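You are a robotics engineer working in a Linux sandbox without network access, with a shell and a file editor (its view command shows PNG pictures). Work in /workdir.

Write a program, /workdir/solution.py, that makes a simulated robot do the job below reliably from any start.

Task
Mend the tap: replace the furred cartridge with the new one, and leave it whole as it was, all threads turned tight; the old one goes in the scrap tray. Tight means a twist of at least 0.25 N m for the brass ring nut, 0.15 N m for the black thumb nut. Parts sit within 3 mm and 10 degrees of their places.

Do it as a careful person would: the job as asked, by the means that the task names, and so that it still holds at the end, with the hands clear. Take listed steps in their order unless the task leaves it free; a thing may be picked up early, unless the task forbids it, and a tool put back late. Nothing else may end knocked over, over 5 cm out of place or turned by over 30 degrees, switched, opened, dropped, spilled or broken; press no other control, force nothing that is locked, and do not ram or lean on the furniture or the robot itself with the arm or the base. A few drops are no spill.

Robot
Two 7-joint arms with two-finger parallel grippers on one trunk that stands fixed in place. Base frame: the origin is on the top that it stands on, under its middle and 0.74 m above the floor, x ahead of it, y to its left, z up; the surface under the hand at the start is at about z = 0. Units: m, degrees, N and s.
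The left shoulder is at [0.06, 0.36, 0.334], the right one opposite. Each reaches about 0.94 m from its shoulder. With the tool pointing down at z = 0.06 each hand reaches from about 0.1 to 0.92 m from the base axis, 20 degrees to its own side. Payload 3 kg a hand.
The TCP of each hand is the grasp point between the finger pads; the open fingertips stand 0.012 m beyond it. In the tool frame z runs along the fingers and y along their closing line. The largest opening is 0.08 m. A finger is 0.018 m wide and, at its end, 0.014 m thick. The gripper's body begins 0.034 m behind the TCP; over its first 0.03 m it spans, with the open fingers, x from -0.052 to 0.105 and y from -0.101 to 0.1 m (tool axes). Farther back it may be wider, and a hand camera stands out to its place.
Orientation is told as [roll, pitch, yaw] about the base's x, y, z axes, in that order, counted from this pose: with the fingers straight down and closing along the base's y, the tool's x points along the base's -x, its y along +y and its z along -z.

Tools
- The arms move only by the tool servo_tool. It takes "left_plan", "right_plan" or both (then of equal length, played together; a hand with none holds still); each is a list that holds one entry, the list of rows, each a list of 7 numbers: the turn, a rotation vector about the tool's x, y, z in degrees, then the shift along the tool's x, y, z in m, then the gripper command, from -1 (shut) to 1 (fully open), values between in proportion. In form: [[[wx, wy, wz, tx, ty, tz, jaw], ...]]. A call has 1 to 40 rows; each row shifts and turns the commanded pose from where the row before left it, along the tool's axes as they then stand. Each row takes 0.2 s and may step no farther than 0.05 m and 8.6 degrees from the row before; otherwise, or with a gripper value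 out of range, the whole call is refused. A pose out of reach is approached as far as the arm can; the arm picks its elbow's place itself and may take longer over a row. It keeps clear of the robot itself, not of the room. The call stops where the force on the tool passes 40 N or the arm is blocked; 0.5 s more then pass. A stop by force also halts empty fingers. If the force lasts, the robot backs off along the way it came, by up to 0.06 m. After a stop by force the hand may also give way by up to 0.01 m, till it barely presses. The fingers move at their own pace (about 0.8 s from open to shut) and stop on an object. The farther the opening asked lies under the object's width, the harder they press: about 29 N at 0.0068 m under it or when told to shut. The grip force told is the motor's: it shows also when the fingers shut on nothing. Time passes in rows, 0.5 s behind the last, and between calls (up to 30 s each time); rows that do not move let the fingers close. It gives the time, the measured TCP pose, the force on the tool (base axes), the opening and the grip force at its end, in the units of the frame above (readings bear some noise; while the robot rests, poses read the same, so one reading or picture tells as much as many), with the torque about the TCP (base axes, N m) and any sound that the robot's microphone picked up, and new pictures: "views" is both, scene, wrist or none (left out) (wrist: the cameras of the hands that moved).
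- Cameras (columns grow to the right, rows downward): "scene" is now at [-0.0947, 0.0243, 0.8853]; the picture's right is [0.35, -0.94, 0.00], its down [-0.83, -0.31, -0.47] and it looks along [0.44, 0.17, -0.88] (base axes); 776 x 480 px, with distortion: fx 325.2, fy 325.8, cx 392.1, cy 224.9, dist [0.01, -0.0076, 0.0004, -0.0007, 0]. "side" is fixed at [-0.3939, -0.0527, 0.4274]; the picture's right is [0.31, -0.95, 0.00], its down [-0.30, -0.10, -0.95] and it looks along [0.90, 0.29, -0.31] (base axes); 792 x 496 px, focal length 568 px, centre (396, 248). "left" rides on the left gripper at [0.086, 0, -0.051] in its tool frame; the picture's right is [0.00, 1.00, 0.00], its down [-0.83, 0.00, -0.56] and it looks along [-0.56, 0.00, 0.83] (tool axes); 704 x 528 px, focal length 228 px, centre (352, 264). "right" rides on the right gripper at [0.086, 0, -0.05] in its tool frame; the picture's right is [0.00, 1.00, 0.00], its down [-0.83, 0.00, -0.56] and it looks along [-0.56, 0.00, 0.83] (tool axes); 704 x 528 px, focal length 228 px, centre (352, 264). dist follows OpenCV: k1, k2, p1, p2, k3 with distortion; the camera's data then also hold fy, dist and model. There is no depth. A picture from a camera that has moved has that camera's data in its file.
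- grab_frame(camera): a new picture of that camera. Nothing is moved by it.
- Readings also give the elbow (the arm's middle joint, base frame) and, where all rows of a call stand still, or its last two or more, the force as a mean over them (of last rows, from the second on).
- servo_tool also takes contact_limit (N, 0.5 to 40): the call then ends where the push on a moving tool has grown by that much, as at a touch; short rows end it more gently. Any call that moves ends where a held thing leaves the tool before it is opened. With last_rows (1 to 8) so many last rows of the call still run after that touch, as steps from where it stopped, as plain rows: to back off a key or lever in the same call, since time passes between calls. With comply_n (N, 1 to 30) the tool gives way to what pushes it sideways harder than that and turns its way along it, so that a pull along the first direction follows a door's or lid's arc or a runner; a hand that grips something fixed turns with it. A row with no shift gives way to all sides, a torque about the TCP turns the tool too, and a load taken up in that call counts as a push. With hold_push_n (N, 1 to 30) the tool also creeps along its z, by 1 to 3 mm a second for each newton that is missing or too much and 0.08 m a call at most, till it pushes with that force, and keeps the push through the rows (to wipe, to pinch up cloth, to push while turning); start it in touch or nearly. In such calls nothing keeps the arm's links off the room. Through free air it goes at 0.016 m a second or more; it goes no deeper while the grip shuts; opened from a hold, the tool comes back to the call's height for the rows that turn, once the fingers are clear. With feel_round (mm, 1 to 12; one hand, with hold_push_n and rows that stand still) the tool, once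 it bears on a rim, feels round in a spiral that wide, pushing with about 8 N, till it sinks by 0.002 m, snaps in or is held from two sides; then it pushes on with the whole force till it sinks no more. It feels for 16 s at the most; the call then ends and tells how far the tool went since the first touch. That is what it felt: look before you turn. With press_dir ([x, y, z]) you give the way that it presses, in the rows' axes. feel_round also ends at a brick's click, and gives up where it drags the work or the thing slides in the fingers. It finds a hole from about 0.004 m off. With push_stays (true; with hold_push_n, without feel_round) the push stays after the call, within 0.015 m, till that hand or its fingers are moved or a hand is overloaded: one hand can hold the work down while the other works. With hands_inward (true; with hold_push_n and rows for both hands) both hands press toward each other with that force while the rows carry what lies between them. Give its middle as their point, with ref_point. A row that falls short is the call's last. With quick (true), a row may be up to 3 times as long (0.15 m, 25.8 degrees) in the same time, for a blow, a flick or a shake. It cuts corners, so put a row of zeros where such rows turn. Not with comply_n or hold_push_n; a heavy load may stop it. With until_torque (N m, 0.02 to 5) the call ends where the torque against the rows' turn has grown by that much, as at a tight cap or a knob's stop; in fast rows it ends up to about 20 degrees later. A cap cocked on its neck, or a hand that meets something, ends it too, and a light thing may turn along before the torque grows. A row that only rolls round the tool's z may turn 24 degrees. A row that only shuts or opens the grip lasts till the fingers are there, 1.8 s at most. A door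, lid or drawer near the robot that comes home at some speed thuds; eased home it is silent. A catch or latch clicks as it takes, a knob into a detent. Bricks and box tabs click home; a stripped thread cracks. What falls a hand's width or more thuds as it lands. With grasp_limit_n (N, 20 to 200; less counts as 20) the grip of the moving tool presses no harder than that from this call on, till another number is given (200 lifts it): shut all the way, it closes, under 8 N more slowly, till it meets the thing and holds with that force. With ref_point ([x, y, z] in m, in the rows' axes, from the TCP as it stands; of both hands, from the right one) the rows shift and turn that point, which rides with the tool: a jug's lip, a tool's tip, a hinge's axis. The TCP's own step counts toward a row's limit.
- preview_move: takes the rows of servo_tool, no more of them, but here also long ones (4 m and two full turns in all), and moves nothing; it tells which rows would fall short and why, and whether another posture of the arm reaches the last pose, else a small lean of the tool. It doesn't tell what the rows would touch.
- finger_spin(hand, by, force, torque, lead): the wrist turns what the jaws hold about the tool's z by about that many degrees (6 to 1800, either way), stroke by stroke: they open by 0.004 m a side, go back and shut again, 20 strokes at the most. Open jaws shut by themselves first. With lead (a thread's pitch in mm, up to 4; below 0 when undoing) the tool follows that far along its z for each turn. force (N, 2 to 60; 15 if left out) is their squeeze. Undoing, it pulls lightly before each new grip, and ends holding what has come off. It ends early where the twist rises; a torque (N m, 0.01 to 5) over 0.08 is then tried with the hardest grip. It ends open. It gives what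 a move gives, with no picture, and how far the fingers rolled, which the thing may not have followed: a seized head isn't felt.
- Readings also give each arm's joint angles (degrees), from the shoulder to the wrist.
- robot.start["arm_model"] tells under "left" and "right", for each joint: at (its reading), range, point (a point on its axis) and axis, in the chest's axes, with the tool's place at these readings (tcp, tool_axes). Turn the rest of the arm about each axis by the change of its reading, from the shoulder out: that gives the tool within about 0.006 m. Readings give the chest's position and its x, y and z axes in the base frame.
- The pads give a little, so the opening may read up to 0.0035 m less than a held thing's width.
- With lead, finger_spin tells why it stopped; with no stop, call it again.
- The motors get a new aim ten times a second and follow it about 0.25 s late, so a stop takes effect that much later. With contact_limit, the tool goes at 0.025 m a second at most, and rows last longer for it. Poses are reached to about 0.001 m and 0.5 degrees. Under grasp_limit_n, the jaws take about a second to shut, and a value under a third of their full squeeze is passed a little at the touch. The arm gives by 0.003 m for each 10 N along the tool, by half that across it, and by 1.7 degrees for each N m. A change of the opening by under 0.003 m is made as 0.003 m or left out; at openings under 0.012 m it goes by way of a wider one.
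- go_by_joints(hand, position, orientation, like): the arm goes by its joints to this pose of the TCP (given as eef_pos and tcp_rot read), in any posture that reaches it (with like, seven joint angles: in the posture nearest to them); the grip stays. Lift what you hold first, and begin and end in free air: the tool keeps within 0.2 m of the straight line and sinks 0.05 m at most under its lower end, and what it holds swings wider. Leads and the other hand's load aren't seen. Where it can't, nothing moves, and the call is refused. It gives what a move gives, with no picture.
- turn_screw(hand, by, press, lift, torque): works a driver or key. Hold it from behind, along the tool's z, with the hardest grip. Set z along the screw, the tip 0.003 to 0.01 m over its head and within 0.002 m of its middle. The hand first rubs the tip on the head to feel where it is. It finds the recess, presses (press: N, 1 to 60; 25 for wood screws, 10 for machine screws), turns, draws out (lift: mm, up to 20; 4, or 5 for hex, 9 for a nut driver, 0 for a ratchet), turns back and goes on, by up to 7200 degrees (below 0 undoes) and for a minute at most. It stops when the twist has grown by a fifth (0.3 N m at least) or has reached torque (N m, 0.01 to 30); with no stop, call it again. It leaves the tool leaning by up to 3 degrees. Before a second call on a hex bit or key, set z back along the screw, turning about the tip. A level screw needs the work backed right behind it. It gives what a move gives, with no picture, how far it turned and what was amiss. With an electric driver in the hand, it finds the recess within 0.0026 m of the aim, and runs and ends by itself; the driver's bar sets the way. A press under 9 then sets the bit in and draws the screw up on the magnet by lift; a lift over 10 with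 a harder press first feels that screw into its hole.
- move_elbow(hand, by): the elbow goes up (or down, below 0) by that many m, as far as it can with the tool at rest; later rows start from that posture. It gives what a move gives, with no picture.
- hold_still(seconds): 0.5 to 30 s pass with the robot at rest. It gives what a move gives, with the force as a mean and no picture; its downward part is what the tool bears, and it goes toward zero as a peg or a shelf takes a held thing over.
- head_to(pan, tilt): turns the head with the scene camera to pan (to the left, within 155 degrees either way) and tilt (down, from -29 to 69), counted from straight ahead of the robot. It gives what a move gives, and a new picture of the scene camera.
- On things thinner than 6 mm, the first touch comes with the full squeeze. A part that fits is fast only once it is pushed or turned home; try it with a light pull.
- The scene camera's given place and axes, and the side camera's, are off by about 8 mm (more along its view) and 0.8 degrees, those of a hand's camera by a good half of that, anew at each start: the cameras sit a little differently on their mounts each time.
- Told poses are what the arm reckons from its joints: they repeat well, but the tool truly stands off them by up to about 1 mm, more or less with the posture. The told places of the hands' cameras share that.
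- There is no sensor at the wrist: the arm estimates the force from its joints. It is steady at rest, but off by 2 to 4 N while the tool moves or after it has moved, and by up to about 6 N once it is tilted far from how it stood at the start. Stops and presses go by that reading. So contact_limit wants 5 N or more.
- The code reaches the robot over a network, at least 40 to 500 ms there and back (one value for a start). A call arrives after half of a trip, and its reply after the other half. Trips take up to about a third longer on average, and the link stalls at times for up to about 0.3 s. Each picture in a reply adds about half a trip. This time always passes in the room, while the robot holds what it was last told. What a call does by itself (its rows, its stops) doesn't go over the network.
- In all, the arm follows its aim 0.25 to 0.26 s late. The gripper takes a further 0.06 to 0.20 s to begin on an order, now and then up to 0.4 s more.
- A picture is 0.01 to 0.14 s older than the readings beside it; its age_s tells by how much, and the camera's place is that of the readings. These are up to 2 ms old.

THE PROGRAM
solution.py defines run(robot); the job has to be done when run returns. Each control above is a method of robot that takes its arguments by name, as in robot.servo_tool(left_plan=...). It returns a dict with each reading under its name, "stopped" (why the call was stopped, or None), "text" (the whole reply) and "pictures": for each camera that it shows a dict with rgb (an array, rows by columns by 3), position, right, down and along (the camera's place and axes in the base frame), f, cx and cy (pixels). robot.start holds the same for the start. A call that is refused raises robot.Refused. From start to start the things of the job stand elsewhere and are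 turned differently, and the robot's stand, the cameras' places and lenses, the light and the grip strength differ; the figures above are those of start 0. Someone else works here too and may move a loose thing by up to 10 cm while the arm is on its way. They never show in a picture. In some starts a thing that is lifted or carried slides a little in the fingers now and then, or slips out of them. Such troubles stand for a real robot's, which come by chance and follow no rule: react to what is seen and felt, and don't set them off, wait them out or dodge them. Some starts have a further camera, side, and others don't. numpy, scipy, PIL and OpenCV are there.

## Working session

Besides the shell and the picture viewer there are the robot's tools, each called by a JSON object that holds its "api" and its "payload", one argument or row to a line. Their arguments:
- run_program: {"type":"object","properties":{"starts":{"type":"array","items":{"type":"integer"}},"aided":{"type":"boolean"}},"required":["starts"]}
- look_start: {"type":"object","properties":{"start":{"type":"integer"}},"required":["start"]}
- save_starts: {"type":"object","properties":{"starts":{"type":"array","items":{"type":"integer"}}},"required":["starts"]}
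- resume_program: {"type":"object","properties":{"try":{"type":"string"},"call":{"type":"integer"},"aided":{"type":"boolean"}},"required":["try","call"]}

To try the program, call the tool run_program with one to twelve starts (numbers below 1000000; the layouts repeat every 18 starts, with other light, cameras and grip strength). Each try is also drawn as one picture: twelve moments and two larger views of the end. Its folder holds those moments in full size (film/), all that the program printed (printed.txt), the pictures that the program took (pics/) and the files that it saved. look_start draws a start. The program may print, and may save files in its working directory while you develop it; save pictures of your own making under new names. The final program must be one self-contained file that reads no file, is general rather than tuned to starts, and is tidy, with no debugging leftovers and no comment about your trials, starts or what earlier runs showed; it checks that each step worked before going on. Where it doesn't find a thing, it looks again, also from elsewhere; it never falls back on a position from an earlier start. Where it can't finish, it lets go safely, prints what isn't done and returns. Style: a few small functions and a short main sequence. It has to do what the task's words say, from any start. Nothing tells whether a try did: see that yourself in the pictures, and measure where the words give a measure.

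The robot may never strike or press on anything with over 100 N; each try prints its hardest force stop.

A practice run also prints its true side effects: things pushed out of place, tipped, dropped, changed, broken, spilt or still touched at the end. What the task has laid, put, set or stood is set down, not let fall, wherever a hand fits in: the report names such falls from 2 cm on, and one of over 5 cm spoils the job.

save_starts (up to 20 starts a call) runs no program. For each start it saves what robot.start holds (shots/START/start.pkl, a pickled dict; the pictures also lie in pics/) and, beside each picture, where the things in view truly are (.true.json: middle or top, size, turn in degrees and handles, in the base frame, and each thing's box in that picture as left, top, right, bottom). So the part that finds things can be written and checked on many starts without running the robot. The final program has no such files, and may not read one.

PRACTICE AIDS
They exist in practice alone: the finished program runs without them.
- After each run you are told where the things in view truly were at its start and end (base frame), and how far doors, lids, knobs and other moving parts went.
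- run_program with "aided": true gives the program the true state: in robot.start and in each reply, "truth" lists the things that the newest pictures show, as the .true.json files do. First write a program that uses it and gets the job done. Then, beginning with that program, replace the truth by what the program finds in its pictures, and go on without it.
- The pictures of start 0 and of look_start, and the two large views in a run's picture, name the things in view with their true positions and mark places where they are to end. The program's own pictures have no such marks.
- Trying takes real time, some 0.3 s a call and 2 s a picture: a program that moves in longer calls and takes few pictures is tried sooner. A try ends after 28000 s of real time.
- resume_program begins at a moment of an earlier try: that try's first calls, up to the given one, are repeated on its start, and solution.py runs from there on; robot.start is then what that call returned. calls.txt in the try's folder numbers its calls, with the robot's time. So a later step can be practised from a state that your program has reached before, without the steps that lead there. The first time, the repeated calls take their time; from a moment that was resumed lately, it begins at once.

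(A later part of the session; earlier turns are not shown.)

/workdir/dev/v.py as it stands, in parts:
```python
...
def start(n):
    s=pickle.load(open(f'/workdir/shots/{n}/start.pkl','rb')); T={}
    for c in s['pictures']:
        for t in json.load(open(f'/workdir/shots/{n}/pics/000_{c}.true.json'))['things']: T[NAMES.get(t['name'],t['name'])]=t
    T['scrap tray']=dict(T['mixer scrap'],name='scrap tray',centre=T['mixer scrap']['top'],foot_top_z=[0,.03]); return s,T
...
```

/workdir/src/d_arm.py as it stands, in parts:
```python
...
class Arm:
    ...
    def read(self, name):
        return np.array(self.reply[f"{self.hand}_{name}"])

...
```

```bash
cd /workdir && cat dev/collect.py && cat old/c_arm.py
```

```text
import json, time
LOG = []
def note(tag, arm):
    r, h = arm.reply, arm.hand
    heard = [l for l in r['text'].split('\n') if l.startswith(('heard', 'fingers rolled'))]
    print('%-22s' % tag, 't%4.0f' % r['t'], np.round(arm.pose[:3, 3] * 1000, 1), 'y%4.0f' % r[h + '_tcp_rot'][2], 'F', r[h + '_contact_force'], 'gap', r[h + '_finger_gap'], 'q', np.round(arm.read('joint angles')).astype(int), (r['stopped'] or '')[-60:], heard, flush=True)

class Job:
    def __init__(self, robot):
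        self.robot, self.scene = robot, Scene([Arm(robot, h).shoulder for h in ('left', 'right')])
        S = self.scene; T = {t['name']: t for t in robot.start['truth']}
        k = T['black thumb nut']
        S.tap.pose = pose((*k['centre'][:2], 0), k['yaw'])
        S.tray.pose = pose((*T['mixer scrap']['top'][:2], 0), T['mixer scrap']['yaw'])
        S.leaflet.pose = pose((*T['leaflet']['centre'][:2], 0), T['leaflet']['yaw'])
        for p in S.parts[:5]: p.pose = S.seat(p)
        self.arm = Arm(robot, 'left' if k['centre'][1] > 0 else 'right')
        self.update(S.new, T['cartridge'])
        self.n = 0
    def update(self, part, t):
        if t['tilt'] > 12: raise GiveUp(f"{part.name} tilted {t}")
        off = {'cartridge': (0, .0015, 0), 'furred cartridge': (0, .0015, 0), 'mixer lever': (-.0305, 0, 0)}.get(part.name, (0, 0, 0))
        new = pose((*t['centre'][:2], t['foot_top_z'][0] if t['foot_top_z'][0] > .002 else 0), t['yaw']) @ pose(off)
        if part.pose is not None and norm(new[:3, 3] - part.pose[:3, 3]) > .005: print('MOVED', part.name, part.pose[:3, 3], new[:3, 3])
        part.pose = new
    def snap(self, tag, part=None):
        r = self.robot.grab_frame(camera=self.arm.hand)
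        pic = r['pictures'][self.arm.hand]; self.n += 1
        name = 'v%03d_%s' % (self.n, tag.replace(' ', '_'))
        cv2.imwrite(name + '.png', pic['rgb'][:, :, ::-1])
        json.dump({**{k: np.asarray(v).tolist() for k, v in pic.items() if k != 'rgb'}, 'tool': self.arm.pose.tolist(), 'gap': float(self.arm.read('finger_gap')), 'truth': r['truth'], 'load': self.arm.load and self.arm.load.name, 'grasp': self.arm.grasp.tolist() if self.arm.load else None}, open(name + '.json', 'w'))
        for t in r['truth']:
            if part and t['name'] == part.name: return t
    def tour(self, tag, at, looks):
        arm = self.arm; b = heading(at - arm.shoulder); s = arm.model['axis'][0, 2]
        for z, d in looks:
            goal = pose((*at[:2], z), b + s * d) @ DOWN
            if arm.strain(raised(goal, .2 - z), 2) < 9 and arm.clearance(arm.solve(goal), self.scene.obstacles(), .08) > .015:
                arm.travel(goal, self.scene.obstacles()); self.snap(tag)
    def options(self, part, at, yaw, tilts=(0,)):
        for tilt in tilts:
            for side in part.sides or range(0, 360, 20):
                yield side, tilt, pose(at + [0, 0, part.hold], yaw + side, tilt) @ DOWN
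    def free(self, goal, points, gap, margin):
        return all(self.arm.strain(raised(goal, up), 2) < 9 and self.arm.clearance(self.arm.solve(raised(goal, up)), points, gap) > (margin if up < .05 else max(margin, .016)) for up in (0, .04, .08, .12))
    def turn_cost(self, goal):
        return abs(self.arm.solve(goal)[6] - self.arm.read('joint angles')[6]) / 200
    def take(self, part):
        S, arm = self.scene, self.arm
        gap = min(.08, part.width + .026); pts = S.obstacles(part); cands = []
        for side, tilt, goal in self.options(part, part.pose[:3, 3], heading(part.pose[:3, 0]), (0, 15, -15, 30, -30, 40, -40, 48) if part.hold > .05 else (0,)):
            c = arm.strain(goal)
            if c < 9 and self.free(goal, pts, gap, .006):
                c += self.turn_cost(goal) + (5 + abs(tilt) / 20 if tilt else 0) + (min(4, arm.strain(S.seat(part) @ pose((0, 0, part.hold), side) @ DOWN, .5)) + 1.5 * (side != part.sides[0]) if part.sides else 0)
                cands.append((c, side, tilt, goal))
        if not cands: raise GiveUp('no grasp for ' + part.name)
        c, side, tilt, goal = min(cands, key=lambda c: c[0]); print('grasp', part.name, side, tilt, round(c, 2))
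        arm.jaws(gap); arm.travel(raised(goal, max(.05, .12 - goal[2, 3])), S.obstacles())
        before = part.pose; self.update(part, self.snap('hover ' + part.name, part))
        if norm(before[:3, 3] - part.pose[:3, 3]) > .01: raise Retry('moved')
        goal = pose(part.pose[:3, 3] + [0, 0, part.hold], heading(part.pose[:3, 0]) + side if part.sides else heading(goal[:3, 1]) - 90, tilt) @ DOWN
        self.close_on(part, goal)
        self.lift(part, .12 - goal[2, 3])
        return tilt == 0 and (not part.sides or arm.strain(S.seat(part) @ inv(arm.grasp), .5) < 9)
    def close_on(self, part, goal):
        arm = self.arm
        arm.settle(raised(goal, arm.pose[2, 3] - goal[2, 3]))
        short = arm.creep(goal); note('down', arm)
        if short > .004: raise GiveUp('blocked')
        arm.settle(goal); self.snap('open ' + part.name); arm.jaws(0); note('grip ' + part.name, arm)
        if abs(arm.read('finger_gap') - part.width) > .004: raise GiveUp('bad grip')
    def lift(self, part, by):
        arm = self.arm
        arm.load, arm.grasp, part.pose = part, inv(arm.pose) @ part.pose, None
        self.snap('shut ' + part.name)
        arm.move(raised(arm.pose, max(by, .03)), step=.008); note('lifted', arm); self.snap('held ' + part.name)
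    def spot_for(self, part):
        S, arm = self.scene, self.arm; pts = S.obstacles(); b = heading(S.tap.pose[:3, 3] - arm.shoulder)
        grid = [arm.shoulder * [1, 1, 0] + r * np.array([np.cos(a), np.sin(a), 0]) for r in np.arange(.38, .63, .02) for a in np.radians(np.arange(b - 60, b + 60, 3))]
        for at in sorted(grid, key=lambda g: norm(g - S.tap.pose[:3, 3])):
            if norm((pts - at)[:, :2], axis=1).min() < .07 + (.04 if part is S.lever else 0) or abs(at[1]) > .5: continue
            c = [(arm.strain(g) + self.turn_cost(g), i, g) for i, yaw in enumerate(range(0, 360, 20)) if arm.strain(g := pose(at, yaw) @ inv(arm.grasp)) < 1 and self.free(g, pts, .08, .018)]
            if part.sides: c = [x for x in c if self.free(x[2] @ arm.grasp @ pose((0, 0, part.hold), part.sides[0]) @ DOWN, pts, .08, .018) and arm.strain(x[2] @ arm.grasp @ pose((0, 0, part.hold), part.sides[0]) @ DOWN) < 1]
            if len(c) >= 2: return min(c)[2]
        raise GiveUp('no spot')
    def put(self, part, goal):
        S, arm = self.scene, self.arm
        arm.travel(raised(goal, .09), S.obstacles()); self.snap('held ' + part.name)
        arm.creep(raised(goal, -.0015)); note('put', arm); self.snap('held ' + part.name)
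        self.release(part, .12 - goal[2, 3])
        self.update(part, self.snap('left ' + part.name, part))
    def release(self, part, up):
        arm = self.arm
        part.pose, arm.load = arm.pose @ arm.grasp, None
        arm.jaws(min(.08, part.width + .02)); self.snap('open ' + part.name); arm.move(raised(arm.pose, max(up, .05)))
    def spin(self, part, way):
        S, arm = self.scene, self.arm; turned = 0
        for _ in range(9):
            foot = part.seat + (turned if way < 0 else 1300 - turned) / 360 * part.pitch / 1000
            if turned:
                arm.settle(pose((*S.tap.pose[:2, 3], max(foot + part.hold, .1245 + .0012 * (way > 0)) if part is S.knob or way > 0 else .1245), heading(arm.pose[:3, 1]) - 90) @ DOWN)
            by = 120 if way > 0 and not turned else 400
            stopped = arm.call('finger_spin', hand=arm.hand, by=way * by, lead=way * part.pitch, force=20, torque=part.torque if way > 0 else 1.0); note('spin', arm)
            turned += by; arm.jaw = float(arm.read('finger_gap')) / .04 - 1
            t = self.snap('spin ' + part.name, part); print('    ', t and (t['centre'], t['yaw'], t['tilt']))
            if stopped: return stopped
    def remove(self, part):
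        S, arm = self.scene, self.arm
        side = 180 if part is not S.old else 90
        goal = pose((*S.tap.pose[:2, 3], max(part.seat + part.hold, .1245)), heading(S.tap.pose[:3, 0]) + side) @ DOWN
        arm.jaws(min(.08, part.width + .022)); arm.travel(raised(goal, .2 - goal[2, 3]), S.obstacles()); self.snap('hover ' + part.name)
        self.close_on(part, goal)
        if part.pitch:
            stopped = self.spin(part, -1)
            if 'come off' not in (stopped or ''): raise GiveUp('not off')
            arm.jaw = -1.0; self.update(part, self.snap('shut ' + part.name, part))
            part.pose[:2, 3] = arm.pose[:2, 3]
        self.lift(part, .172 - part.pose[2, 3] if part is not S.old else .05)
        if part is S.old:
            c = [(arm.strain(g) + self.turn_cost(g), i, g) for i, yaw in enumerate(range(0, 360, 20)) if arm.strain(g := S.tray.pose @ pose((0, 0, .004), yaw) @ inv(arm.grasp), 1) < 9]
            self.put(part, min(c)[2])
        else:
            self.put(part, self.spot_for(part))
    def mount(self, part):
        S, arm = self.scene, self.arm
        for _ in range(3):
            if self.take(part): break
            self.put(part, self.spot_for(part))
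        else: raise GiveUp('relays')
        c = [(arm.strain(g, .5) + self.turn_cost(g), i, g) for i, yaw in enumerate([0] if part.sides else range(0, 360, 20)) if arm.strain(g := S.seat(part, yaw) @ inv(arm.grasp), .5) < 9]
        goal = min(c)[2]; top = .112 if part is S.new else .157
        arm.travel(raised(goal, top + .016 - part.seat), S.obstacles()); self.snap('held ' + part.name)
        rest = {1.0: .0035, 1.5: .0055, 0: .0015 * (part is S.cover)}[part.pitch]
        for _ in range(4):
            arm.creep(pose((*(arm.pose if _ else goal)[:2, 3], goal[2, 3] + rest - .003), heading(goal[:3, 1]) - 90) @ DOWN); note('mount +%.1f' % (1000 * (arm.pose[2, 3] - goal[2, 3])), arm)
            if arm.pose[2, 3] < goal[2, 3] + rest + .0018: break
            arm.follow([arm.pose] * 4, hold_push_n=8, feel_round=3); note('feel +%.1f' % (1000 * (arm.pose[2, 3] - goal[2, 3])), arm)
        self.snap('held ' + part.name)
        if part.pitch:
            part.pose, arm.load = S.seat(part), None
            self.spin(part, 1); arm.move(raised(arm.pose, .2 - arm.pose[2, 3]))
        else:
            arm.creep(raised(arm.pose, -.006), 18 if part is not S.lever else 8); note('press +%.1f' % (1000 * (arm.pose[2, 3] - goal[2, 3])), arm)
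            self.release(part, .2 - arm.pose[2, 3])
        t = self.snap('left ' + part.name, part); print('    mounted', t); self.update(part, t)
    def again(self, step, part):
        for _ in range(3):
            try: return step(part)
            except Retry as why:
                print('RETRY', why); note('retry', self.arm)
                if part.pose is None:
                    self.arm.move(raised(self.arm.pose, .25 - self.arm.pose[2, 3])); self.arm.jaws(.08)
                    self.snap('lost ' + part.name); self.robot.grab_frame(camera='scene')
                    self.tour('lost ' + part.name, self.scene.tap.pose[:3, 3], [(.28, 0), (.28, 120)])
                    t = self.snap('lost ' + part.name, part); print('   lost at', t)
                    if not t: raise GiveUp('unseen')
                    self.update(part, t)
                    if step == self.remove and not self.scene.on_tap(part): return

def run(robot):
    job = Job(robot); S = job.scene; tap = S.tap.pose[:3, 3]
    try:
        job.tour('tap', tap, [(.3, -60), (.2, -80), (.2, 0), (.3, 30), (.2, 90), (.3, 120), (.2, 170)])
        for part in S.parts[:5]:
            job.again(job.remove, part)
            job.tour('around ' + part.name, part.pose[:3, 3], [(part.high[2] + .035, d) for d in (-40, 60, 160)])
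            job.tour('tap', tap, [(.19, -60), (.19, 50), (.19, 160)])
        for part in [S.new] + S.parts[3::-1]:
            if part is S.new: job.tour('around ' + part.name, part.pose[:3, 3], [(.19, d) for d in (-40, 60, 160)])
            job.again(job.mount, part)
        job.tour('tap', tap, [(.2, 0), (.2, 120)])
        print('done')
    except GiveUp as why:
        print('GIVE UP', why); note('end', job.arm); job.snap('end')
    print('.' * 1500)


# --------------------------------------------------------------------- arm

class Arm:
    """One arm: its readings, its kinematics and its moves."""

    def __init__(self, robot, hand):
        self.robot, self.hand, self.reply = robot, hand, robot.start
        self.model = {key: np.array(value) for key, value in robot.start["arm_model"][hand].items()}
        self.chest, self.home = np.eye(4), np.eye(4)
        self.chest[:3] = np.c_[np.transpose(robot.start["chest axes"]), robot.start["chest position"]]
        self.home[:3] = np.c_[self.model["tool_axes"].T, self.model["tcp"]]
        self.shoulder = apply(self.chest, self.model["point"][0])
        self.jaw, self.load, self.grasp = 1.0, None, None

    def read(self, name):
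        return np.array(self.reply[f"{self.hand}_{name}"])

    @property
    def pose(self):
        return pose(self.read("eef_pos"), *self.read("tcp_rot")[::-1]) @ DOWN

    def forward(self, joints):
        """The tool's pose, and each joint's place and axis."""
        link, places, axes = self.chest, [], []
        for point, axis, angle in zip(self.model["point"], self.model["axis"], np.radians(joints - self.model["at"])):
            places.append(apply(link, point))
            axes.append(link[:3, :3] @ axis)
            step = twist(point, axis * angle)
            step[:3, 3] -= step[:3, :3] @ point
            link = link @ step
        return link @ self.home, np.array(places), np.array(axes)

    def solve(self, goal):
        """Joint angles for a pose with the elbow straight up, or None."""
        side = self.model["axis"][0, 2]
        bearing = heading(goal[:3, 3] - 0.2 * goal[:3, 2] - self.shoulder)
        joints = np.array([side * bearing, 0, 0, 140, 0, 40, side * (bearing - heading(goal[:3, 1]) + 90)])
        for _ in range(25):
            tool, places, axes = self.forward(joints)
            error = np.r_[goal[:3, 3] - tool[:3, 3], turn_of(goal @ inv(tool))]
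            if norm(error) < 2e-4:
                middle = self.model["range"][6].mean()
                joints[6] = (joints[6] - middle + 180) % 360 + middle - 180
                return joints
            jacobian = np.c_[np.cross(axes, tool[:3, 3] - places), axes].T * [1, 1, 0, 1, 1, 1, 1]
            step = jacobian.T @ np.linalg.solve(jacobian @ jacobian.T + 1e-4 * np.eye(6), error)
            joints = joints + np.degrees(step) / max(1, abs(step).max() / 0.4)
        return None

    def strain(self, goal, elbow_room=2.5):
        """A cost for a pose that grows toward the wrist's limits; infinite out of reach."""
        joints = self.solve(goal)
        if joints is None:
            return np.inf
        low, high = self.model["range"].T
        room = np.minimum(joints - low, high - joints)
        if (room < [20, 10, 0, elbow_room, 20, 15, 12]).any() or joints[3] < 35:
            return np.inf
        return max(0.0, 60 - room[6]) / 30

    def clearance(self, joints, points, gap):
        """How near the fingers, the gripper, the wrist and the load come to the points."""
        tool, places, _ = self.forward(joints)
        local = apply(inv(tool), points)
        gaps = [box_distance(abs(local * [1, 1, 0]) + local * [0, 0, 1],
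                             np.array([0, gap / 2, -0.034]), np.array([0.01, gap / 2 + 0.018, 0.012])),
                box_distance(local, np.array([-0.052, -0.101, -0.1]), np.array([0.105, 0.101, -0.034]))]
        for centre in (places[6], places[5], (places[5] + places[6]) / 2, 0.7 * places[5] + 0.3 * places[3]):
            gaps.append(norm(points - centre, axis=1).min() - 0.07)
        if self.load:
            gaps.append(box_distance(apply(inv(self.grasp), local), self.load.low, self.load.high))
        return min(gaps)

    def call(self, tool, **options):
        self.reply = getattr(self.robot, tool)(**options)
        if self.load and ("left the tool" in (self.reply["stopped"] or "") or self.read("finger_gap") < 0.004):
            name, self.load = self.load.name, None
            raise Retry(f"the {name} slipped out")
        return self.reply["stopped"]

    def follow(self, path, **options):
        """Run through the poses, one a row; tell why it stopped, if it did."""
        steps = [inv(a) @ b for a, b in zip([self.pose] + path, path)]
        rows = [[*np.degrees(turn_of(step)).tolist(), *step[:3, 3].tolist(), self.jaw] for step in steps]
        for first in range(0, len(rows), 40):
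            stopped = self.call("servo_tool", views="none", **{f"{self.hand}_plan": [rows[first:first + 40]]}, **options)
            if stopped:
                return stopped
        return None

    def move(self, goal, step=0.015, **options):
        start = self.pose
        rows = int(max(norm(goal[:3, 3] - start[:3, 3]) / step, norm(turn_of(inv(start) @ goal)) / 0.1)) + 1
        return self.follow([between(start, goal, (k + 1) / rows) for k in range(rows)], **options)

    def settle(self, goal):
        """Go the last few millimetres to a pose as exactly as the joints allow."""
        for _ in range(4):
            error = inv(self.pose) @ goal
            if norm(error[:3, 3]) < 0.0005 and norm(turn_of(error)) < 0.01:
                return
            self.move(goal)

    def creep(self, goal, force=7):
        """Go slowly toward a pose till something is touched; tell how far short it ended."""
        self.move(goal, step=0.005, contact_limit=force)
        return norm(goal[:3, 3] - self.pose[:3, 3])

    def jaws(self, gap):
        self.jaw = float(np.clip(gap / 0.04 - 1, -1, 1))
        self.follow([self.pose])

    def route(self, goal, points):
        """Poses that lead up, across and down to the goal clear of the points, or None."""
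        start, now = self.pose, self.read("joint angles")
        for height in np.arange(max(start[2, 3], goal[2, 3]), 0.46, 0.025):
            stations = [self.solve(raised(end, height - end[2, 3])) for end in (start, goal)]
            if stations[0] is None or stations[1] is None:
                continue
            stations[0][6] += 360 * round((now[6] - stations[0][6]) / 360)
            rows = int(abs(stations[1] - stations[0]).max() / 4.5) + 3
            shares = (1 - np.cos(np.linspace(0, np.pi, rows + 1))) / 2
            across = [stations[0] + (stations[1] - stations[0]) * share for share in shares]
            gap = float(self.read("finger_gap"))
            if all(self.clearance(joints, points, gap) > 0.014 for joints in across):
                return [self.forward(joints)[0] for joints in across]
        return None

    def travel(self, goal, points):
        path = self.route(goal, points)
        if path is None:
            raise GiveUp("no free way for the hand")
        fine = [path[0]]
        for end in path[1:]:
            begin = fine[-1]
            rows = int(max(norm(end[:3, 3] - begin[:3, 3]) / 0.04, norm(turn_of(inv(begin) @ end)) / 0.14)) + 1
            fine += [between(begin, end, (k + 1) / rows) for k in range(rows)]
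        stopped = None
        if norm(path[0][:3, 3] - self.pose[:3, 3]) > 0.002:
            stopped = self.move(path[0])
        stopped = stopped or self.follow(fine) or self.move(goal)
        if stopped or norm(goal[:3, 3] - self.pose[:3, 3]) > 0.01:
            raise GiveUp(f"the hand was held up on its way ({stopped})")
        self.settle(goal)
```

```bash
cd /workdir && cat dev/v.py dev/fake.py dev/show.py; cat /tmp/p.py | head -80; ls runs/015_start0 | head -30; cat runs/015_start0/calls.txt | head -30
```

```text
"""Offline helpers on top of the production modules."""
import sys,glob,json,pickle,time,os
for f in ('a_geometry','b_things','c_sight'): exec(compile(open(f'/workdir/src/{f}.py').read(),f,'exec'))
NAMES={'cartridge':'new cartridge'}
CENTRE={'new cartridge':(0,-.0015,0),'furred cartridge':(0,-.0015,0),'mixer lever':(.0305,0,0)}
def true_pose(t):
    n=NAMES.get(t['name'],t['name']); return pose((*t['centre'][:2],max(0,t['foot_top_z'][0])),t['yaw'])@twist(-np.array(CENTRE.get(n,(0,0,0))))
def load(f):
    f=f[:-4] if f.endswith('.png') else f
    d=json.load(open(f+'.json')); d['rgb']=cv2.imread(f+'.png')[:,:,::-1].copy(); d['file']=f; return d
def start(n):
    s=pickle.load(open(f'/workdir/shots/{n}/start.pkl','rb')); T={}
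    for c in s['pictures']:
        for t in json.load(open(f'/workdir/shots/{n}/pics/000_{c}.true.json'))['things']: T[NAMES.get(t['name'],t['name'])]=t
    T['scrap tray']=dict(T['mixer scrap'],name='scrap tray',centre=T['mixer scrap']['top'],foot_top_z=[0,.03]); return s,T
def err(a,b):
    d=inv(b)@a; return (np.r_[a[:3,3]-b[:3,3]]*1000).round(1).tolist(), np.degrees(turn_of(d)).round(1).tolist()
def draw(view,items,sc=3,box=None,pad=12):
    im=cv2.resize((np.exp(view.shades)-12).clip(0,255).astype(np.uint8)[:,:,::-1],None,fx=sc,fy=sc,interpolation=cv2.INTER_CUBIC); allp=[]
    for k,(thing,T) in enumerate(items):
        uv=view.project(view.outline(thing,T)[0]); allp.append(uv)
        for u in uv: cv2.circle(im,tuple(np.round(((u+0.5)*sc-0.5)*16).astype(int)),13,[(0,255,0),(255,255,0),(0,255,255)][k%3],-1,cv2.LINE_AA,4)
    if box is None:
        uv=np.concatenate(allp); box=[*np.maximum(uv.min(0)-pad,0),*(uv.max(0)+pad)] if len(uv) else (0,0,50,50)
    x0,y0,x1,y1=[int(v*sc) for v in box]
    return im[y0:y1,x0:x1]
def sheet(ims,cols,out='/tmp/a.png'):
    h=max(i.shape[0] for i in ims);w=max(i.shape[1] for i in ims)
    ims=[cv2.copyMakeBorder(i,0,h-i.shape[0],0,w-i.shape[1],0) for i in ims]
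    while len(ims)%cols: ims.append(ims[0]*0)
    cv2.imwrite(out,np.vstack([np.hstack(ims[i:i+cols]) for i in range(0,len(ims),cols)]))
SH=[np.array([.06,.36,.334]),np.array([.06,-.36,.334])]
def hand_view(d,mount,S=None,load=None):
    T=np.array(d['tool']); pads,rest=fingers(d['gap'])
    return View(d,mount,[('hand',pads+rest,T)]+([(x,x.solids,x.pose) for x in S.placed()] if S else []))
def pads_mount(d):
    T=np.array(d['tool']); pads,rest=fingers(d['gap']); v=View(d,screens=[('hand',rest,T)]); P=Thing('pads',pads)
    fit(P,T,[v],FIXED,(.003,)*3+(.006,)*3,reaches=(12,8,5,3,2,2)); return inv(v.told)@v.pose, evidence(P,T,[v])[1], v, P
def show(m): return (m[:3,3]*1000).round(1).tolist(), np.degrees(turn_of(m)).round(2).tolist()
"""Kinematic stand-in for the robot, to catch plain bugs before a real try."""
import sys,pickle,json,os,numpy as np
sys.path.insert(0,'/workdir'); import solution as X
class Fake:
    class Refused(Exception): pass
    def __init__(s,n):
        s.start=pickle.load(open(f'/workdir/shots/{n}/start.pkl','rb')); T={}
        for c in ('scene','side','left','right'):
            for t in json.load(open(f'/workdir/shots/{n}/pics/000_{c}.true.json'))['things']: T[t['name']]=t
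        s.start['truth']=list(T.values()); s.r=dict(s.start); s.arms={h:X.Arm(s,h) for h in('left','right')}; s.T={h:a.pose for h,a in s.arms.items()}; s.width=None; s.spun=0
    def out(s,h,stopped=None):
        T=s.T[h]; s.r=dict(s.r); s.r[h+'_eef_pos']=T[:3,3].tolist(); s.r[h+'_tcp_rot']=X.Rotation.from_matrix((T@X.DOWN)[:3,:3]).as_euler('xyz',degrees=True).tolist()
        s.r[h+'_joint angles']=s.arms[h].solve(T).tolist(); s.r['stopped']=stopped; s.r['text']=''; return s.r
    def servo_tool(s,**k):
        h='left' if 'left_plan' in k else 'right'; rows=k[h+'_plan'][0]; assert 1<=len(rows)<=40
        for r in rows:
            assert np.linalg.norm(r[:3])<=8.6 and np.linalg.norm(r[3:6])<=.05,r
            s.T[h]=s.T[h]@X.twist(r[3:6],np.radians(r[:3])); s.r['t']+=.2
            q=s.arms[h].solve(s.T[h]); 
            if q is None or q[3]>173: print('!!! limit',q)
        s.r['t']+=.7; s.r[h+'_finger_gap']=(r[6]+1)*.04 if r[6]>-1 else s.width()
        return s.out(h)
    def finger_spin(s,hand,by,**k):
        s.spun+=abs(by); end=s.spun>1200
        if end: s.spun=0
        return s.out(hand,('come off' if by<0 else 'torque asked') if end else None)
import sys,cv2,glob,numpy as np
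# show.py out.png scale x0 y0 x1 y1 cols files...
out,sc,x0,y0,x1,y1,cols=sys.argv[1],float(sys.argv[2]),*map(int,sys.argv[3:8])
ims=[]
for f in sys.argv[8:]:
    im=cv2.imread(f)[y0:y1,x0:x1]
    im=cv2.resize(im,None,fx=sc,fy=sc,interpolation=cv2.INTER_CUBIC if sc>1 else cv2.INTER_AREA)
    cv2.putText(im,f.split('/')[-1][:-4] if len(set(x.split('/')[1] for x in sys.argv[8:]))==1 else f.split('/')[1]+' '+f.split('/')[-1][:3],(5,18),0,0.6,(255,255,0),2)
    ims.append(im)
h=max(i.shape[0] for i in ims);w=max(i.shape[1] for i in ims)
ims=[cv2.copyMakeBorder(i,0,h-i.shape[0],0,w-i.shape[1],0) for i in ims]
while len(ims)%cols: ims.append(ims[0]*0)
cv2.imwrite(out,np.vstack([np.hstack(ims[i:i+cols]) for i in range(0,len(ims),cols)]))
exec(open('/workdir/dev/v.py').read())
S=Scene(SH); M=pickle.load(open('/tmp/mounts2.pkl','rb')); rng=np.random.default_rng(0)
P={p.name:p for p in S.parts}; R={}
for s in (7,4,15,0,12,14):
    m,w=M[s]; S.tap.pose=w; off=w[:3,3]-np.round(w[:3,3],3)*0
    for f in sorted(glob.glob(f'runs/015_start{s}/v*png')):
        tag=f.split('/')[-1][5:-4]; kind=tag.split('_')[0]; name=' '.join(tag.split('_')[1:]); name=NAMES.get(name,name)
        if kind not in('held','hover','open','left','shut'): continue
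        d=load(f); T={NAMES.get(t['name'],t['name']):t for t in d['truth']}
        if name not in T or T[name]['tilt']>2: continue
        for p in S.parts: p.pose=true_pose(T[p.name]) if p.name in T and T[p.name]['tilt']<3 else None
        p=P[name]; v=hand_view(d,m,S); tool=np.array(d['tool'])
        if kind in('held','shut'): st=twist(tool[:3,:3]@(rng.normal(0,.0025,3)*[1,0,1]))@p.pose; r=measure(p,st,[v],(.004,.0002,.004,.01,.04,.05),axes=tool)[0]; kind='held'
        elif p.pose[2,3]<.01: st=twist(rng.normal(0,.003,3)*[1,1,0])@p.pose; r=measure(p,st,[v],FLAT)[0]; kind+=' table'
        else: st=twist(rng.normal(0,.002,3)*[.2,.2,1])@p.pose; r=measure(p,st,[v],(.0005,.0005,.005,.03,.03,.1))[0]; kind+=' tap'
        e=tool[:3,:3].T@(r[:3,3]-p.pose[:3,3])*1000
        R.setdefault((name,kind),[]).append(np.r_[e,tilt(r),err(r,p.pose)[1][2]*bool(p.sides),evidence(p,r,[v])[1]])
        if abs(e).max()>2.2 or tilt(r)>4: print('  bad',f[14:],R[name,kind][-1].round(1))
np.set_printoptions(precision=2,suppress=True,linewidth=200)
for k,r in sorted(R.items()): r=np.array(r); 'held' in k and print('%-32s'%' '.join(k),len(r),np.median(r,0),r.std(0)[:5],r[:,5].min().round(2))
calls.txt
film
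film.png
pics
printed.txt
solution.py
v001_tap.json
v001_tap.png
v002_tap.json
v002_tap.png
v003_tap.json
v003_tap.png
v004_tap.json
v004_tap.png
v005_tap.json
v005_tap.png
v006_tap.json
v006_tap.png
v007_tap.json
v007_tap.png
v008_hover_black_thumb_nut.json
v008_hover_black_thumb_nut.png
v009_open_black_thumb_nut.json
v009_open_black_thumb_nut.png
v010_spin_black_thumb_nut.json
v010_spin_black_thumb_nut.png
v011_spin_black_thumb_nut.json
v011_spin_black_thumb_nut.png
v012_spin_black_thumb_nut.json
v012_spin_black_thumb_nut.png
1 7.0 s servo_tool
2 8.2 s servo_tool
3 8.3 s grab_frame
4 10.6 s servo_tool
5 12.6 s servo_tool
6 13.4 s servo_tool
7 13.4 s grab_frame
8 18.4 s servo_tool
9 19.2 s servo_tool
10 20.0 s servo_tool
11 20.1 s grab_frame
12 22.2 s servo_tool
13 24.8 s servo_tool
14 25.6 s servo_tool
15 26.4 s servo_tool
16 27.2 s servo_tool
17 28.0 s servo_tool
18 28.8 s servo_tool
19 28.9 s grab_frame
20 33.0 s servo_tool
21 35.0 s servo_tool
22 35.8 s servo_tool
23 36.6 s servo_tool
24 37.4 s servo_tool
25 38.2 s servo_tool
26 38.3 s grab_frame
27 40.4 s servo_tool
28 43.0 s servo_tool
29 43.8 s servo_tool
30 44.6 s servo_tool
```

View /workdir/start0/pics/000_scene.png

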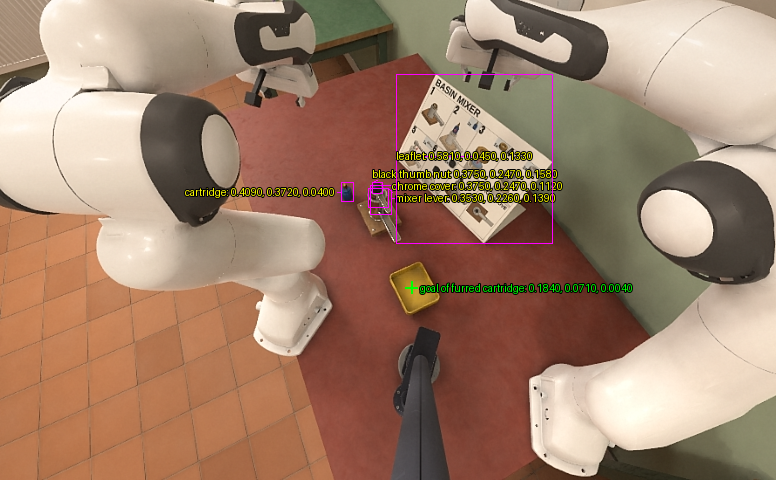

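```bash
cd /workdir && cat > /tmp/lay.py <<'E'
exec(open('/workdir/dev/v.py').read())
for n in range(18):
    s,T=start(n)
    f=lambda k:(np.round(T[k]['centre'][:2],3).tolist(),round(T[k]['yaw'])) if k in T else None
    print(n,'tap',f('black thumb nut'),'tray',f('scrap tray'),'leaf',f('leaflet'),'new',f('new cartridge'),'L',np.round(s['left_eef_pos'],2).tolist(),'R',np.round(s['right_eef_pos'],2).tolist(),s['head pan, tilt'])
E
python3 /tmp/lay.py; grep -v '^    ' runs/015_start4/printed.txt | cut -c1-170 | head -90
```

```text
0 tap ([0.375, 0.247], -135) tray ([0.184, 0.071], -135) leaf ([0.581, 0.045], -122) new ([0.409, 0.372], 160) L [0.44, 0.51, 0.33] R [0.58, 0.04, 0.4] [20.4, 61.7]
1 tap ([0.375, 0.247], -135) tray ([0.184, 0.071], -135) leaf ([0.588, 0.072], -152) new ([0.425, 0.401], 69) L [0.41, 0.43, 0.36] R [0.56, 0.03, 0.38] [21.2, 63.5]
2 tap ([0.375, 0.247], -135) tray ([0.184, 0.071], -135) leaf ([0.607, -0.009], -132) new ([0.474, 0.271], 94) L [0.43, 0.47, 0.43] R [0.48, 0.04, 0.42] [7.8, 65.1]
3 tap ([0.318, -0.191], -45) tray ([0.495, -0.382], -45) leaf ([0.632, -0.051], -52) new ([0.423, -0.129], -19) L [0.48, -0.06, 0.35] R [0.38, -0.53, 0.41] [-22.5, 56.9]
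4 tap ([0.375, 0.247], -135) tray ([0.184, 0.071], -135) leaf ([0.616, 0.125], -128) new ([0.353, 0.143], 32) L [0.37, 0.41, 0.42] R [0.57, 0.1, 0.33] [2.6, 57.6]
5 tap ([0.375, 0.247], -135) tray ([0.184, 0.071], -135) leaf ([0.637, 0.13], -148) new ([0.202, 0.253], -47) L [0.36, 0.47, 0.43] R [0.55, 0.1, 0.33] [14.1, 65.0]
6 tap ([0.318, -0.191], -45) tray ([0.495, -0.382], -45) leaf ([0.582, -0.022], -26) new ([0.166, -0.071], 124) L [0.55, -0.11, 0.38] R [0.38, -0.56, 0.36] [-32.2, 63.0]
7 tap ([0.375, 0.247], -135) tray ([0.184, 0.071], -135) leaf ([0.558, 0.044], -153) new ([0.304, 0.49], 7) L [0.36, 0.51, 0.44] R [0.59, 0.08, 0.33] [30.0, 64.0]
8 tap ([0.318, -0.191], -45) tray ([0.495, -0.382], -45) leaf ([0.581, -0.022], -30) new ([0.265, -0.092], 12) L [0.48, -0.08, 0.43] R [0.41, -0.48, 0.39] [-34.9, 61.8]
9 tap ([0.375, 0.247], -135) tray ([0.184, 0.071], -135) leaf ([0.494, -0.022], -128) new ([0.47, 0.339], 40) L [0.46, 0.49, 0.36] R [0.48, 0.06, 0.37] [5.3, 66.6]
10 tap ([0.318, -0.191], -45) tray ([0.495, -0.382], -45) leaf ([0.592, -0.084], -27) new ([0.22, -0.266], -53) L [0.48, -0.07, 0.41] R [0.4, -0.44, 0.4] [-28.7, 59.2]
11 tap ([0.375, 0.247], -135) tray ([0.184, 0.071], -135) leaf ([0.606, 0.057], -140) new ([0.511, 0.407], 29) L [0.38, 0.41, 0.4] R [0.49, 0.01, 0.38] [12.9, 64.2]
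12 tap ([0.375, 0.247], -135) tray ([0.184, 0.071], -135) leaf ([0.676, 0.07], -136) new ([0.433, 0.15], -156) L [0.44, 0.51, 0.33] R [0.48, 0.07, 0.39] [41.1, 58.3]
13 tap ([0.318, -0.191], -45) tray ([0.495, -0.382], -45) leaf ([0.566, -0.01], -61) new ([0.084, -0.163], 69) L [0.48, -0.03, 0.37] R [0.45, -0.52, 0.39] [-27.1, 63.4]
14 tap ([0.375, 0.247], -135) tray ([0.184, 0.071], -135) leaf ([0.581, 0.06], -123) new ([0.447, 0.387], -95) L [0.46, 0.49, 0.39] R [0.55, 0.08, 0.4] [30.2, 63.9]
15 tap ([0.318, -0.191], -45) tray ([0.495, -0.382], -45) leaf ([0.625, -0.032], -35) new ([0.15, -0.081], 14) L [0.51, -0.03, 0.43] R [0.35, -0.46, 0.35] [-32.4, 63.7]
16 tap ([0.339, 0.212], -135) tray ([0.148, 0.035], -135) leaf ([0.539, 0.08], -148) new ([0.341, 0.376], 54) L [0.35, 0.54, 0.44] R [0.48, 0.08, 0.4] [24.3, 62.4]
17 tap ([0.339, 0.212], -135) tray ([0.148, 0.035], -135) leaf ([0.592, -0.053], -134) new ([0.559, 0.327], 173) L [0.35, 0.49, 0.43] R [0.48, 0.09, 0.4] [27.4, 63.8]
down                   t  82 [375.3 247.  163.6] y  45 F [0.8, 1.4, 0.0] gap 0.0461 q [  0 -19  23 167  14  31  55]  []
grip black thumb nut   t  86 [374.8 247.3 164.8] y  45 F [-1.0, 3.8, 0.6] gap 0.023 q [  0 -19  23 167  14  32  55]  []
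spin                   t 118 [375.  247.7 165.8] y  85 F [0.8, -0.2, -0.7] gap 0.0365 q [-14 -23  40 167  27  34  86]  ['fingers rolled: -400.0']
spin                   t 152 [374.7 247.9 167. ] y 126 F [0.9, 1.9, 0.9] gap 0.0378 q [-26 -28  54 165  38  38 119]  ['fingers rolled: -400.0']
spin                   t 187 [374.8 247.3 172.1] y 125 F [0.8, 1.3, 0.1] gap 0.0237 q [-29 -32  58 165  42  41 116] it has come off its thread and is still held ['fingers
MOVED black thumb nut [0.375 0.247 0.15 ] [0.375 0.247 0.158]
lifted                 t 189 [374.4 247.6 202.8] y 125 F [1.4, 1.2, -0.8] gap 0.0234 q [-32 -42  58 163  46  52 112]  []
put                    t 213 [459.5 346.8  13.9] y -94 F [0.9, 0.4, -0.5] gap 0.0234 q [ -8  22   6 152 -20   6 -78] ose now lies on the row's line, as far along as the t
down                   t 248 [374.2 247.1 143. ] y  45 F [2.5, 1.1, 0.7] gap 0.0602 q [-41 -32  72 164  52  40  29]  []
grip mixer lever       t 251 [374.8 246.9 143. ] y  44 F [1.7, 0.6, 0.7] gap 0.0374 q [-41 -32  72 164  52  39  28]  []
lifted                 t 253 [374.8 246.4 186.2] y  44 F [1.7, 1.3, -1.1] gap 0.0374 q [-34 -40  63 163  49  50  30]  []
put                    t 267 [425.1 466.9  14.1] y  39 F [2.2, 1.9, 0.8] gap 0.0374 q [-52  25  23 151 -59  11  67] ose now lies on the row's line, as far along as the to
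down                   t 320 [374.8 247.1 123.6] y  45 F [0.6, 1.8, -0.6] gap 0.0774 q [-115   13  128  167  -26   24   82]  []
grip chrome cover      t 323 [374.8 247.5 124.5] y  45 F [-2.8, 4.8, 1.2] gap 0.0547 q [-116   14  128  167  -27   24   83]  []
lifted                 t 326 [375.1 247.4 198.8] y  45 F [-0.2, 1.3, 0.5] gap 0.0547 q [-123   31  137  165  -31   43   86]  ['heard: pop']
put                    t 339 [538.4 321.   26.7] y -40 F [-0.2, 0.9, 3.9] gap 0.0547 q [-47  38  44 134 -59  30   6]  []
down                   t 384 [375.  246.6 124.3] y  45 F [2.5, 1.0, 0.2] gap 0.0698 q [-118   13  132  167  -25   23   82]  []
grip brass ring nut    t 386 [374.4 247.2 124.4] y  45 F [-1.3, 4.9, 1.4] gap 0.048 q [-118   13  132  167  -25   23   83]  []
spin                   t 432 [374.5 247.1 125.7] y -94 F [-0.5, 1.4, 0.0] gap 0.073 q [-91  41  96 163 -68  45 -28]  ['fingers rolled: -400.0']
spin                   t 472 [374.7 247.6 125.6] y -54 F [0.9, 0.5, 0.0] gap 0.073 q [-91  39  96 162 -64  44   9]  ['fingers rolled: -400.0']
spin                   t 496 [374.8 247.1 130.2] y  66 F [2.5, 0.5, -2.5] gap 0.048 q [-103   22  112  166  -44   30  116] it has come off its thread and is still held ['
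MOVED brass ring nut [0.375 0.247 0.102] [0.375 0.247 0.112]
RETRY the brass ring nut slipped out
retry                  t 499 [375.2 247.5 182.6] y  66 F [1.0, 0.4, -1.5] gap 0.0054 q [-111   35  122  164  -44   45  117] ng left the tool; the commanded pose is now th
   lost at {'name': 'brass ring nut', 'centre': [0.375, 0.247, 0.115], 'size': [0.048, 0.048, 0.017], 'yaw': -115.0, 'tilt': 0, 'foot_top_z': [0.106, 0.123]}
down                   t 541 [375.5 247.3 124.7] y  45 F [1.2, 1.4, -0.4] gap 0.0698 q [-95  27 102 164 -53  34 101]  []
grip brass ring nut    t 547 [374.  247.  124.5] y  45 F [-1.9, 2.2, 0.3] gap 0.0483 q [-96  27 102 164 -53  33 102]  []
spin                   t 619 [374.9 247.8 127.5] y  60 F [1.2, 1.1, 0.6] gap 0.073 q [-98  25 105 165 -51  33 115]  ['fingers rolled: -315.0']
spin                   t 693 [374.6 247.2 126.9] y  59 F [1.7, 1.5, 0.0] gap 0.073 q [-97  26 105 164 -50  33 114]  ['fingers rolled: -360.0']
spin                   t 739 [374.4 247.4 131.9] y  60 F [0.9, 0.8, -1.1] gap 0.0486 q [-99  27 106 165 -51  34 115] it has come off its thread and is still held ['finger
MOVED brass ring nut [0.375 0.247 0.106] [0.374 0.247 0.112]
lifted                 t 742 [374.5 247.7 192.9] y  60 F [1.2, 1.6, -2.1] gap 0.0486 q [-108   41  119  163  -48   51  114]  []
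put                    t 757 [517.1 418.   20.1] y  65 F [1.0, -0.5, -0.6] gap 0.0486 q [-70  45  53 136 -72  36 106] ose now lies on the row's line, as far along as the 
down                   t 810 [375.2 246.9 141.1] y -45 F [2.8, 1.6, 1.4] gap 0.0307 q [-104   26  113  165  -46   34    6]  []
grip furred cartridge  t 811 [375.1 247.1 141.2] y -45 F [2.8, 1.4, 1.3] gap 0.0086 q [-104   26  114  165  -46   34    6]  []
lifted                 t 813 [375.3 247.6 190.8] y -45 F [1.0, 1.6, -1.6] gap 0.0086 q [-111   37  123  164  -44   47    6]  []
put                    t 829 [184.4  71.1  67.5] y -65 F [1.0, 2.0, 0.5] gap 0.0086 q [-57  -5 132 169  27   8 -16] ose now lies on the row's line, as far along as the to
grasp cartridge 90 -15 7.55
down                   t 871 [352.2 143.5  62.6] y 122 F [2.5, 1.4, 0.6] gap 0.0346 q [ -49   63   77  146  -75   74 -149]  []
grip cartridge         t 876 [352.  144.1  63.1] y 122 F [1.6, 1.5, 0.3] gap 0.0086 q [ -49   63   77  146  -75   74 -150]  []
lifted                 t 878 [352.3 144.7 120.2] y 122 F [1.9, 0.9, -0.3] gap 0.0086 q [ -55   62   88  147  -67   79 -152]  []
put                    t 891 [296.9  12.3  63. ] y-170 F [-0.5, 1.3, 0.7] gap 0.0086 q [-30  58  70 142 -64  49 -79] ose now lies on the row's line, as far along as the t
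grasp cartridge 90 0 0.16
down                   t 910 [296.4  11.4  63.5] y-170 F [1.0, 0.6, -0.3] gap 0.0346 q [-25  48  69 144 -75  45 -64]  []
grip cartridge         t 913 [296.4  11.5  63. ] y-170 F [1.1, 1.8, -0.4] gap 0.0086 q [-24  48  69 145 -76  45 -64]  []
lifted                 t 915 [296.9  11.9 119.5] y-170 F [2.8, 1.3, 0.0] gap 0.0086 q [-34  45  82 147 -67  50 -69]  []
mount +27.1            t 931 [375.3 246.8 168.1] y -45 F [1.7, 1.1, -4.8] gap 0.0086 q [-101   40  111  163  -54   49   12] ose now lies on the row's line, as far along a
feel +16.2             t 934 [374.9 246.8 157.2] y -45 F [3.4, -0.2, -2.6] gap 0.0086 q [-100   38  108  164  -56   46   13] d from two sides; the commanded pose is now t
mount +13.5            t 936 [375.1 246.5 154.5] y -45 F [2.1, 0.6, -3.3] gap 0.0086 q [-99  38 108 163 -56  45  14] ose now lies on the row's line, as far along as the t
feel +3.8              t 942 [374.6 246.7 144.8] y -45 F [0.7, 1.4, 0.9] gap 0.0086 q [-98  36 105 164 -58  43  15] d from two sides; the commanded pose is now the measur
mount +3.6             t 944 [374.8 246.5 144.6] y -45 F [0.5, 1.3, -0.7] gap 0.0086 q [-98  36 105 164 -58  43  15] ose now lies on the row's line, as far along as the t
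feel +3.3              t 961 [375.8 246.6 144.3] y -44 F [-4.4, 4.5, 9.7] gap 0.0086 q [-96  37 104 163 -57  44  15]  []
mount +3.3             t 962 [375.8 246.4 144.3] y -44 F [0.2, 3.6, 3.2] gap 0.0086 q [-96  37 104 163 -57  44  15] ose now lies on the row's line, as far along as the to
feel +3.3              t 968 [375.8 247.5 144.3] y -46 F [1.2, 1.1, 1.1] gap 0.0086 q [-97  38 104 163 -58  43  14] d from two sides; the commanded pose is now the measur
press +3.3             t 970 [375.8 247.3 144.3] y -46 F [1.1, 1.9, -0.1] gap 0.0086 q [-97  38 104 163 -58  43  14] ose now lies on the row's line, as far along as the t
grasp brass ring nut 120 0 0.01
down                   t 990 [517.  418.1  16.6] y  20 F [2.8, 1.0, 0.2] gap 0.0739 q [-64  41  47 136 -68  31  59]  []
grip brass ring nut    t 992 [516.9 418.2  16.7] y  20 F [2.6, 1.1, 0.4] gap 0.0486 q [-64  41  47 136 -68  31  59]  []
lifted                 t 995 [516.8 417.6 119.3] y  20 F [2.1, 1.4, 0.2] gap 0.0435 q [-82  29  70 142 -49  38  47]  ['heard: thud']
RETRY the brass ring nut slipped out
retry                  t 996 [517.1 417.7 121.5] y  20 F [2.2, 0.8, -0.6] gap 0.0 q [-83  29  70 142 -48  38  46] ng left the tool; the commanded pose is now the measured
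   lost at {'name': 'brass ring nut', 'centre': [0.522, 0.423, 0.009], 'size': [0.048, 0.048, 0.017], 'yaw': -94.0, 'tilt': 0, 'foot_top_z': [0.0, 0.017]}
grasp brass ring nut 20 0 0.04
down                   t1031 [522.5 423.8  16.9] y -74 F [2.4, 0.7, 0.7] gap 0.0739 q [-83  66  66 134 -88  56 -30]  []
grip brass ring nut    t1035 [522.2 423.3  17. ] y -74 F [2.7, -0.1, 1.1] gap 0.0483 q [-83  66  66 134 -87  56 -30]  []
lifted                 t1039 [521.8 422.8 120. ] y -74 F [1.9, 0.3, -0.6] gap 0.0483 q [-92  59  82 138 -74  62 -34]  []
mount +4.3             t1049 [375.1 247.1 123.3] y -55 F [2.1, 1.5, 1.1] gap 0.048 q [-89  47  93 162 -71  51  12] ose now lies on the row's line, as far along as the too
spin                   t1057 [374.1 247.4 122.8] y-175 F [1.6, -0.5, -0.7] gap 0.0733 q [ -89   54   92  161  -75   57 -106]  ['fingers rolled: 120.0']
spin                   t1089 [374.8 247.4 123.2] y 145 F [0.4, 0.0, 0.2] gap 0.073 q [ -88   54   92  161  -75   57 -146]  ['fingers rolled: 400.0']
spin                   t1122 [374.7 248.  123.2] y 104 F [2.4, 1.1, -0.5] gap 0.073 q [ -90   41   95  162  -67   45 -191]  ['fingers rolled: 400.0']
spin                   t1177 [374.8 247.2 124.7] y -79 F [1.3, 1.6, 1.5] gap 0.073 q [-94  29 101 164 -55  35 -22] the twist at the wrist rose to the torque asked for ['f
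grasp chrome cover 200 0 0.04
down                   t1195 [539.  320.9  25.2] y -20 F [2.3, 1.8, 0.1] gap 0.08 q [-45  37  42 134 -57  29  25]  []
grip chrome cover      t1200 [538.7 321.2  26.3] y -20 F [2.6, 1.1, 0.5] gap 0.055 q [-45  37  42 134 -58  28  25]  []
lifted                 t1203 [538.  320.9 119.7] y -20 F [0.4, 2.2, -0.6] gap 0.055 q [-60  24  61 139 -40  35  12]  []
mount +1.3             t1217 [375.1 247.6 125.6] y -15 F [0.7, 1.9, 2.3] gap 0.055 q [-106   17  116  166  -37   26   30] ose now lies on the row's line, as far along as 
press +-0.4            t1219 [374.9 247.6 123.9] y -15 F [3.5, 1.6, -4.1] gap 0.055 q [-106   17  116  166  -37   25   30] ose now lies on the row's line, as far along as
grasp mixer lever 180 0 0.23
down                   t1237 [424.9 466.5  14.2] y  40 F [2.4, 1.3, -2.0] gap 0.064 q [-62  28  32 150 -66  15  72]  []
grip mixer lever       t1240 [424.9 466.4  14. ] y  40 F [2.0, 2.4, -0.7] gap 0.0374 q [-62  28  32 150 -65  16  72]  []
RETRY the mixer lever slipped out
retry                  t1242 [425.8 466.4  65.5] y  40 F [0.9, 1.0, -1.1] gap 0.0 q [-75  17  49 155 -45  19  56] ng left the tool; the commanded pose is now the measured
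   lost at {'name': 'mixer lever', 'centre': [0.394, 0.474, 0.011], 'size': [0.099, 0.038, 0.021], 'yaw': -165.0, 'tilt': 0, 'foot_top_z': [0.0, 0.021]}
grasp mixer lever 180 0 0.57
down                   t1289 [422.9 481.8  14.8] y  15 F [1.9, 0.6, -0.2] gap 0.064 q [-79  34  45 148 -75  24  50]  []
grip mixer lever       t1294 [423.6 482.2  14. ] y  15 F [1.3, 0.9, -0.9] gap 0.0374 q [-79  34  45 148 -75  24  50]  []
lifted                 t1298 [423.4 483.  120.4] y  15 F [1.6, 0.0, -1.1] gap 0.0374 q [-115   22   88  156  -45   31   28]  []
mount +14.6            t1310 [374.8 247.1 157.6] y  45 F [1.2, 0.5, -0.9] gap 0.0374 q [-123   21  136  167  -28   32   84] ose now lies on the row's line, as far along a
feel +-0.3             t1314 [375.1 248.3 142.7] y  44 F [0.6, 1.4, 0.4] gap 0.0374 q [-121   18  133  167  -28   28   83] d from two sides; the commanded pose is now the
mount +-0.3            t1316 [375.2 248.2 142.7] y  45 F [0.5, 2.8, 0.7] gap 0.0374 q [-121   18  133  167  -28   28   83] ose now lies on the row's line, as far along as
```

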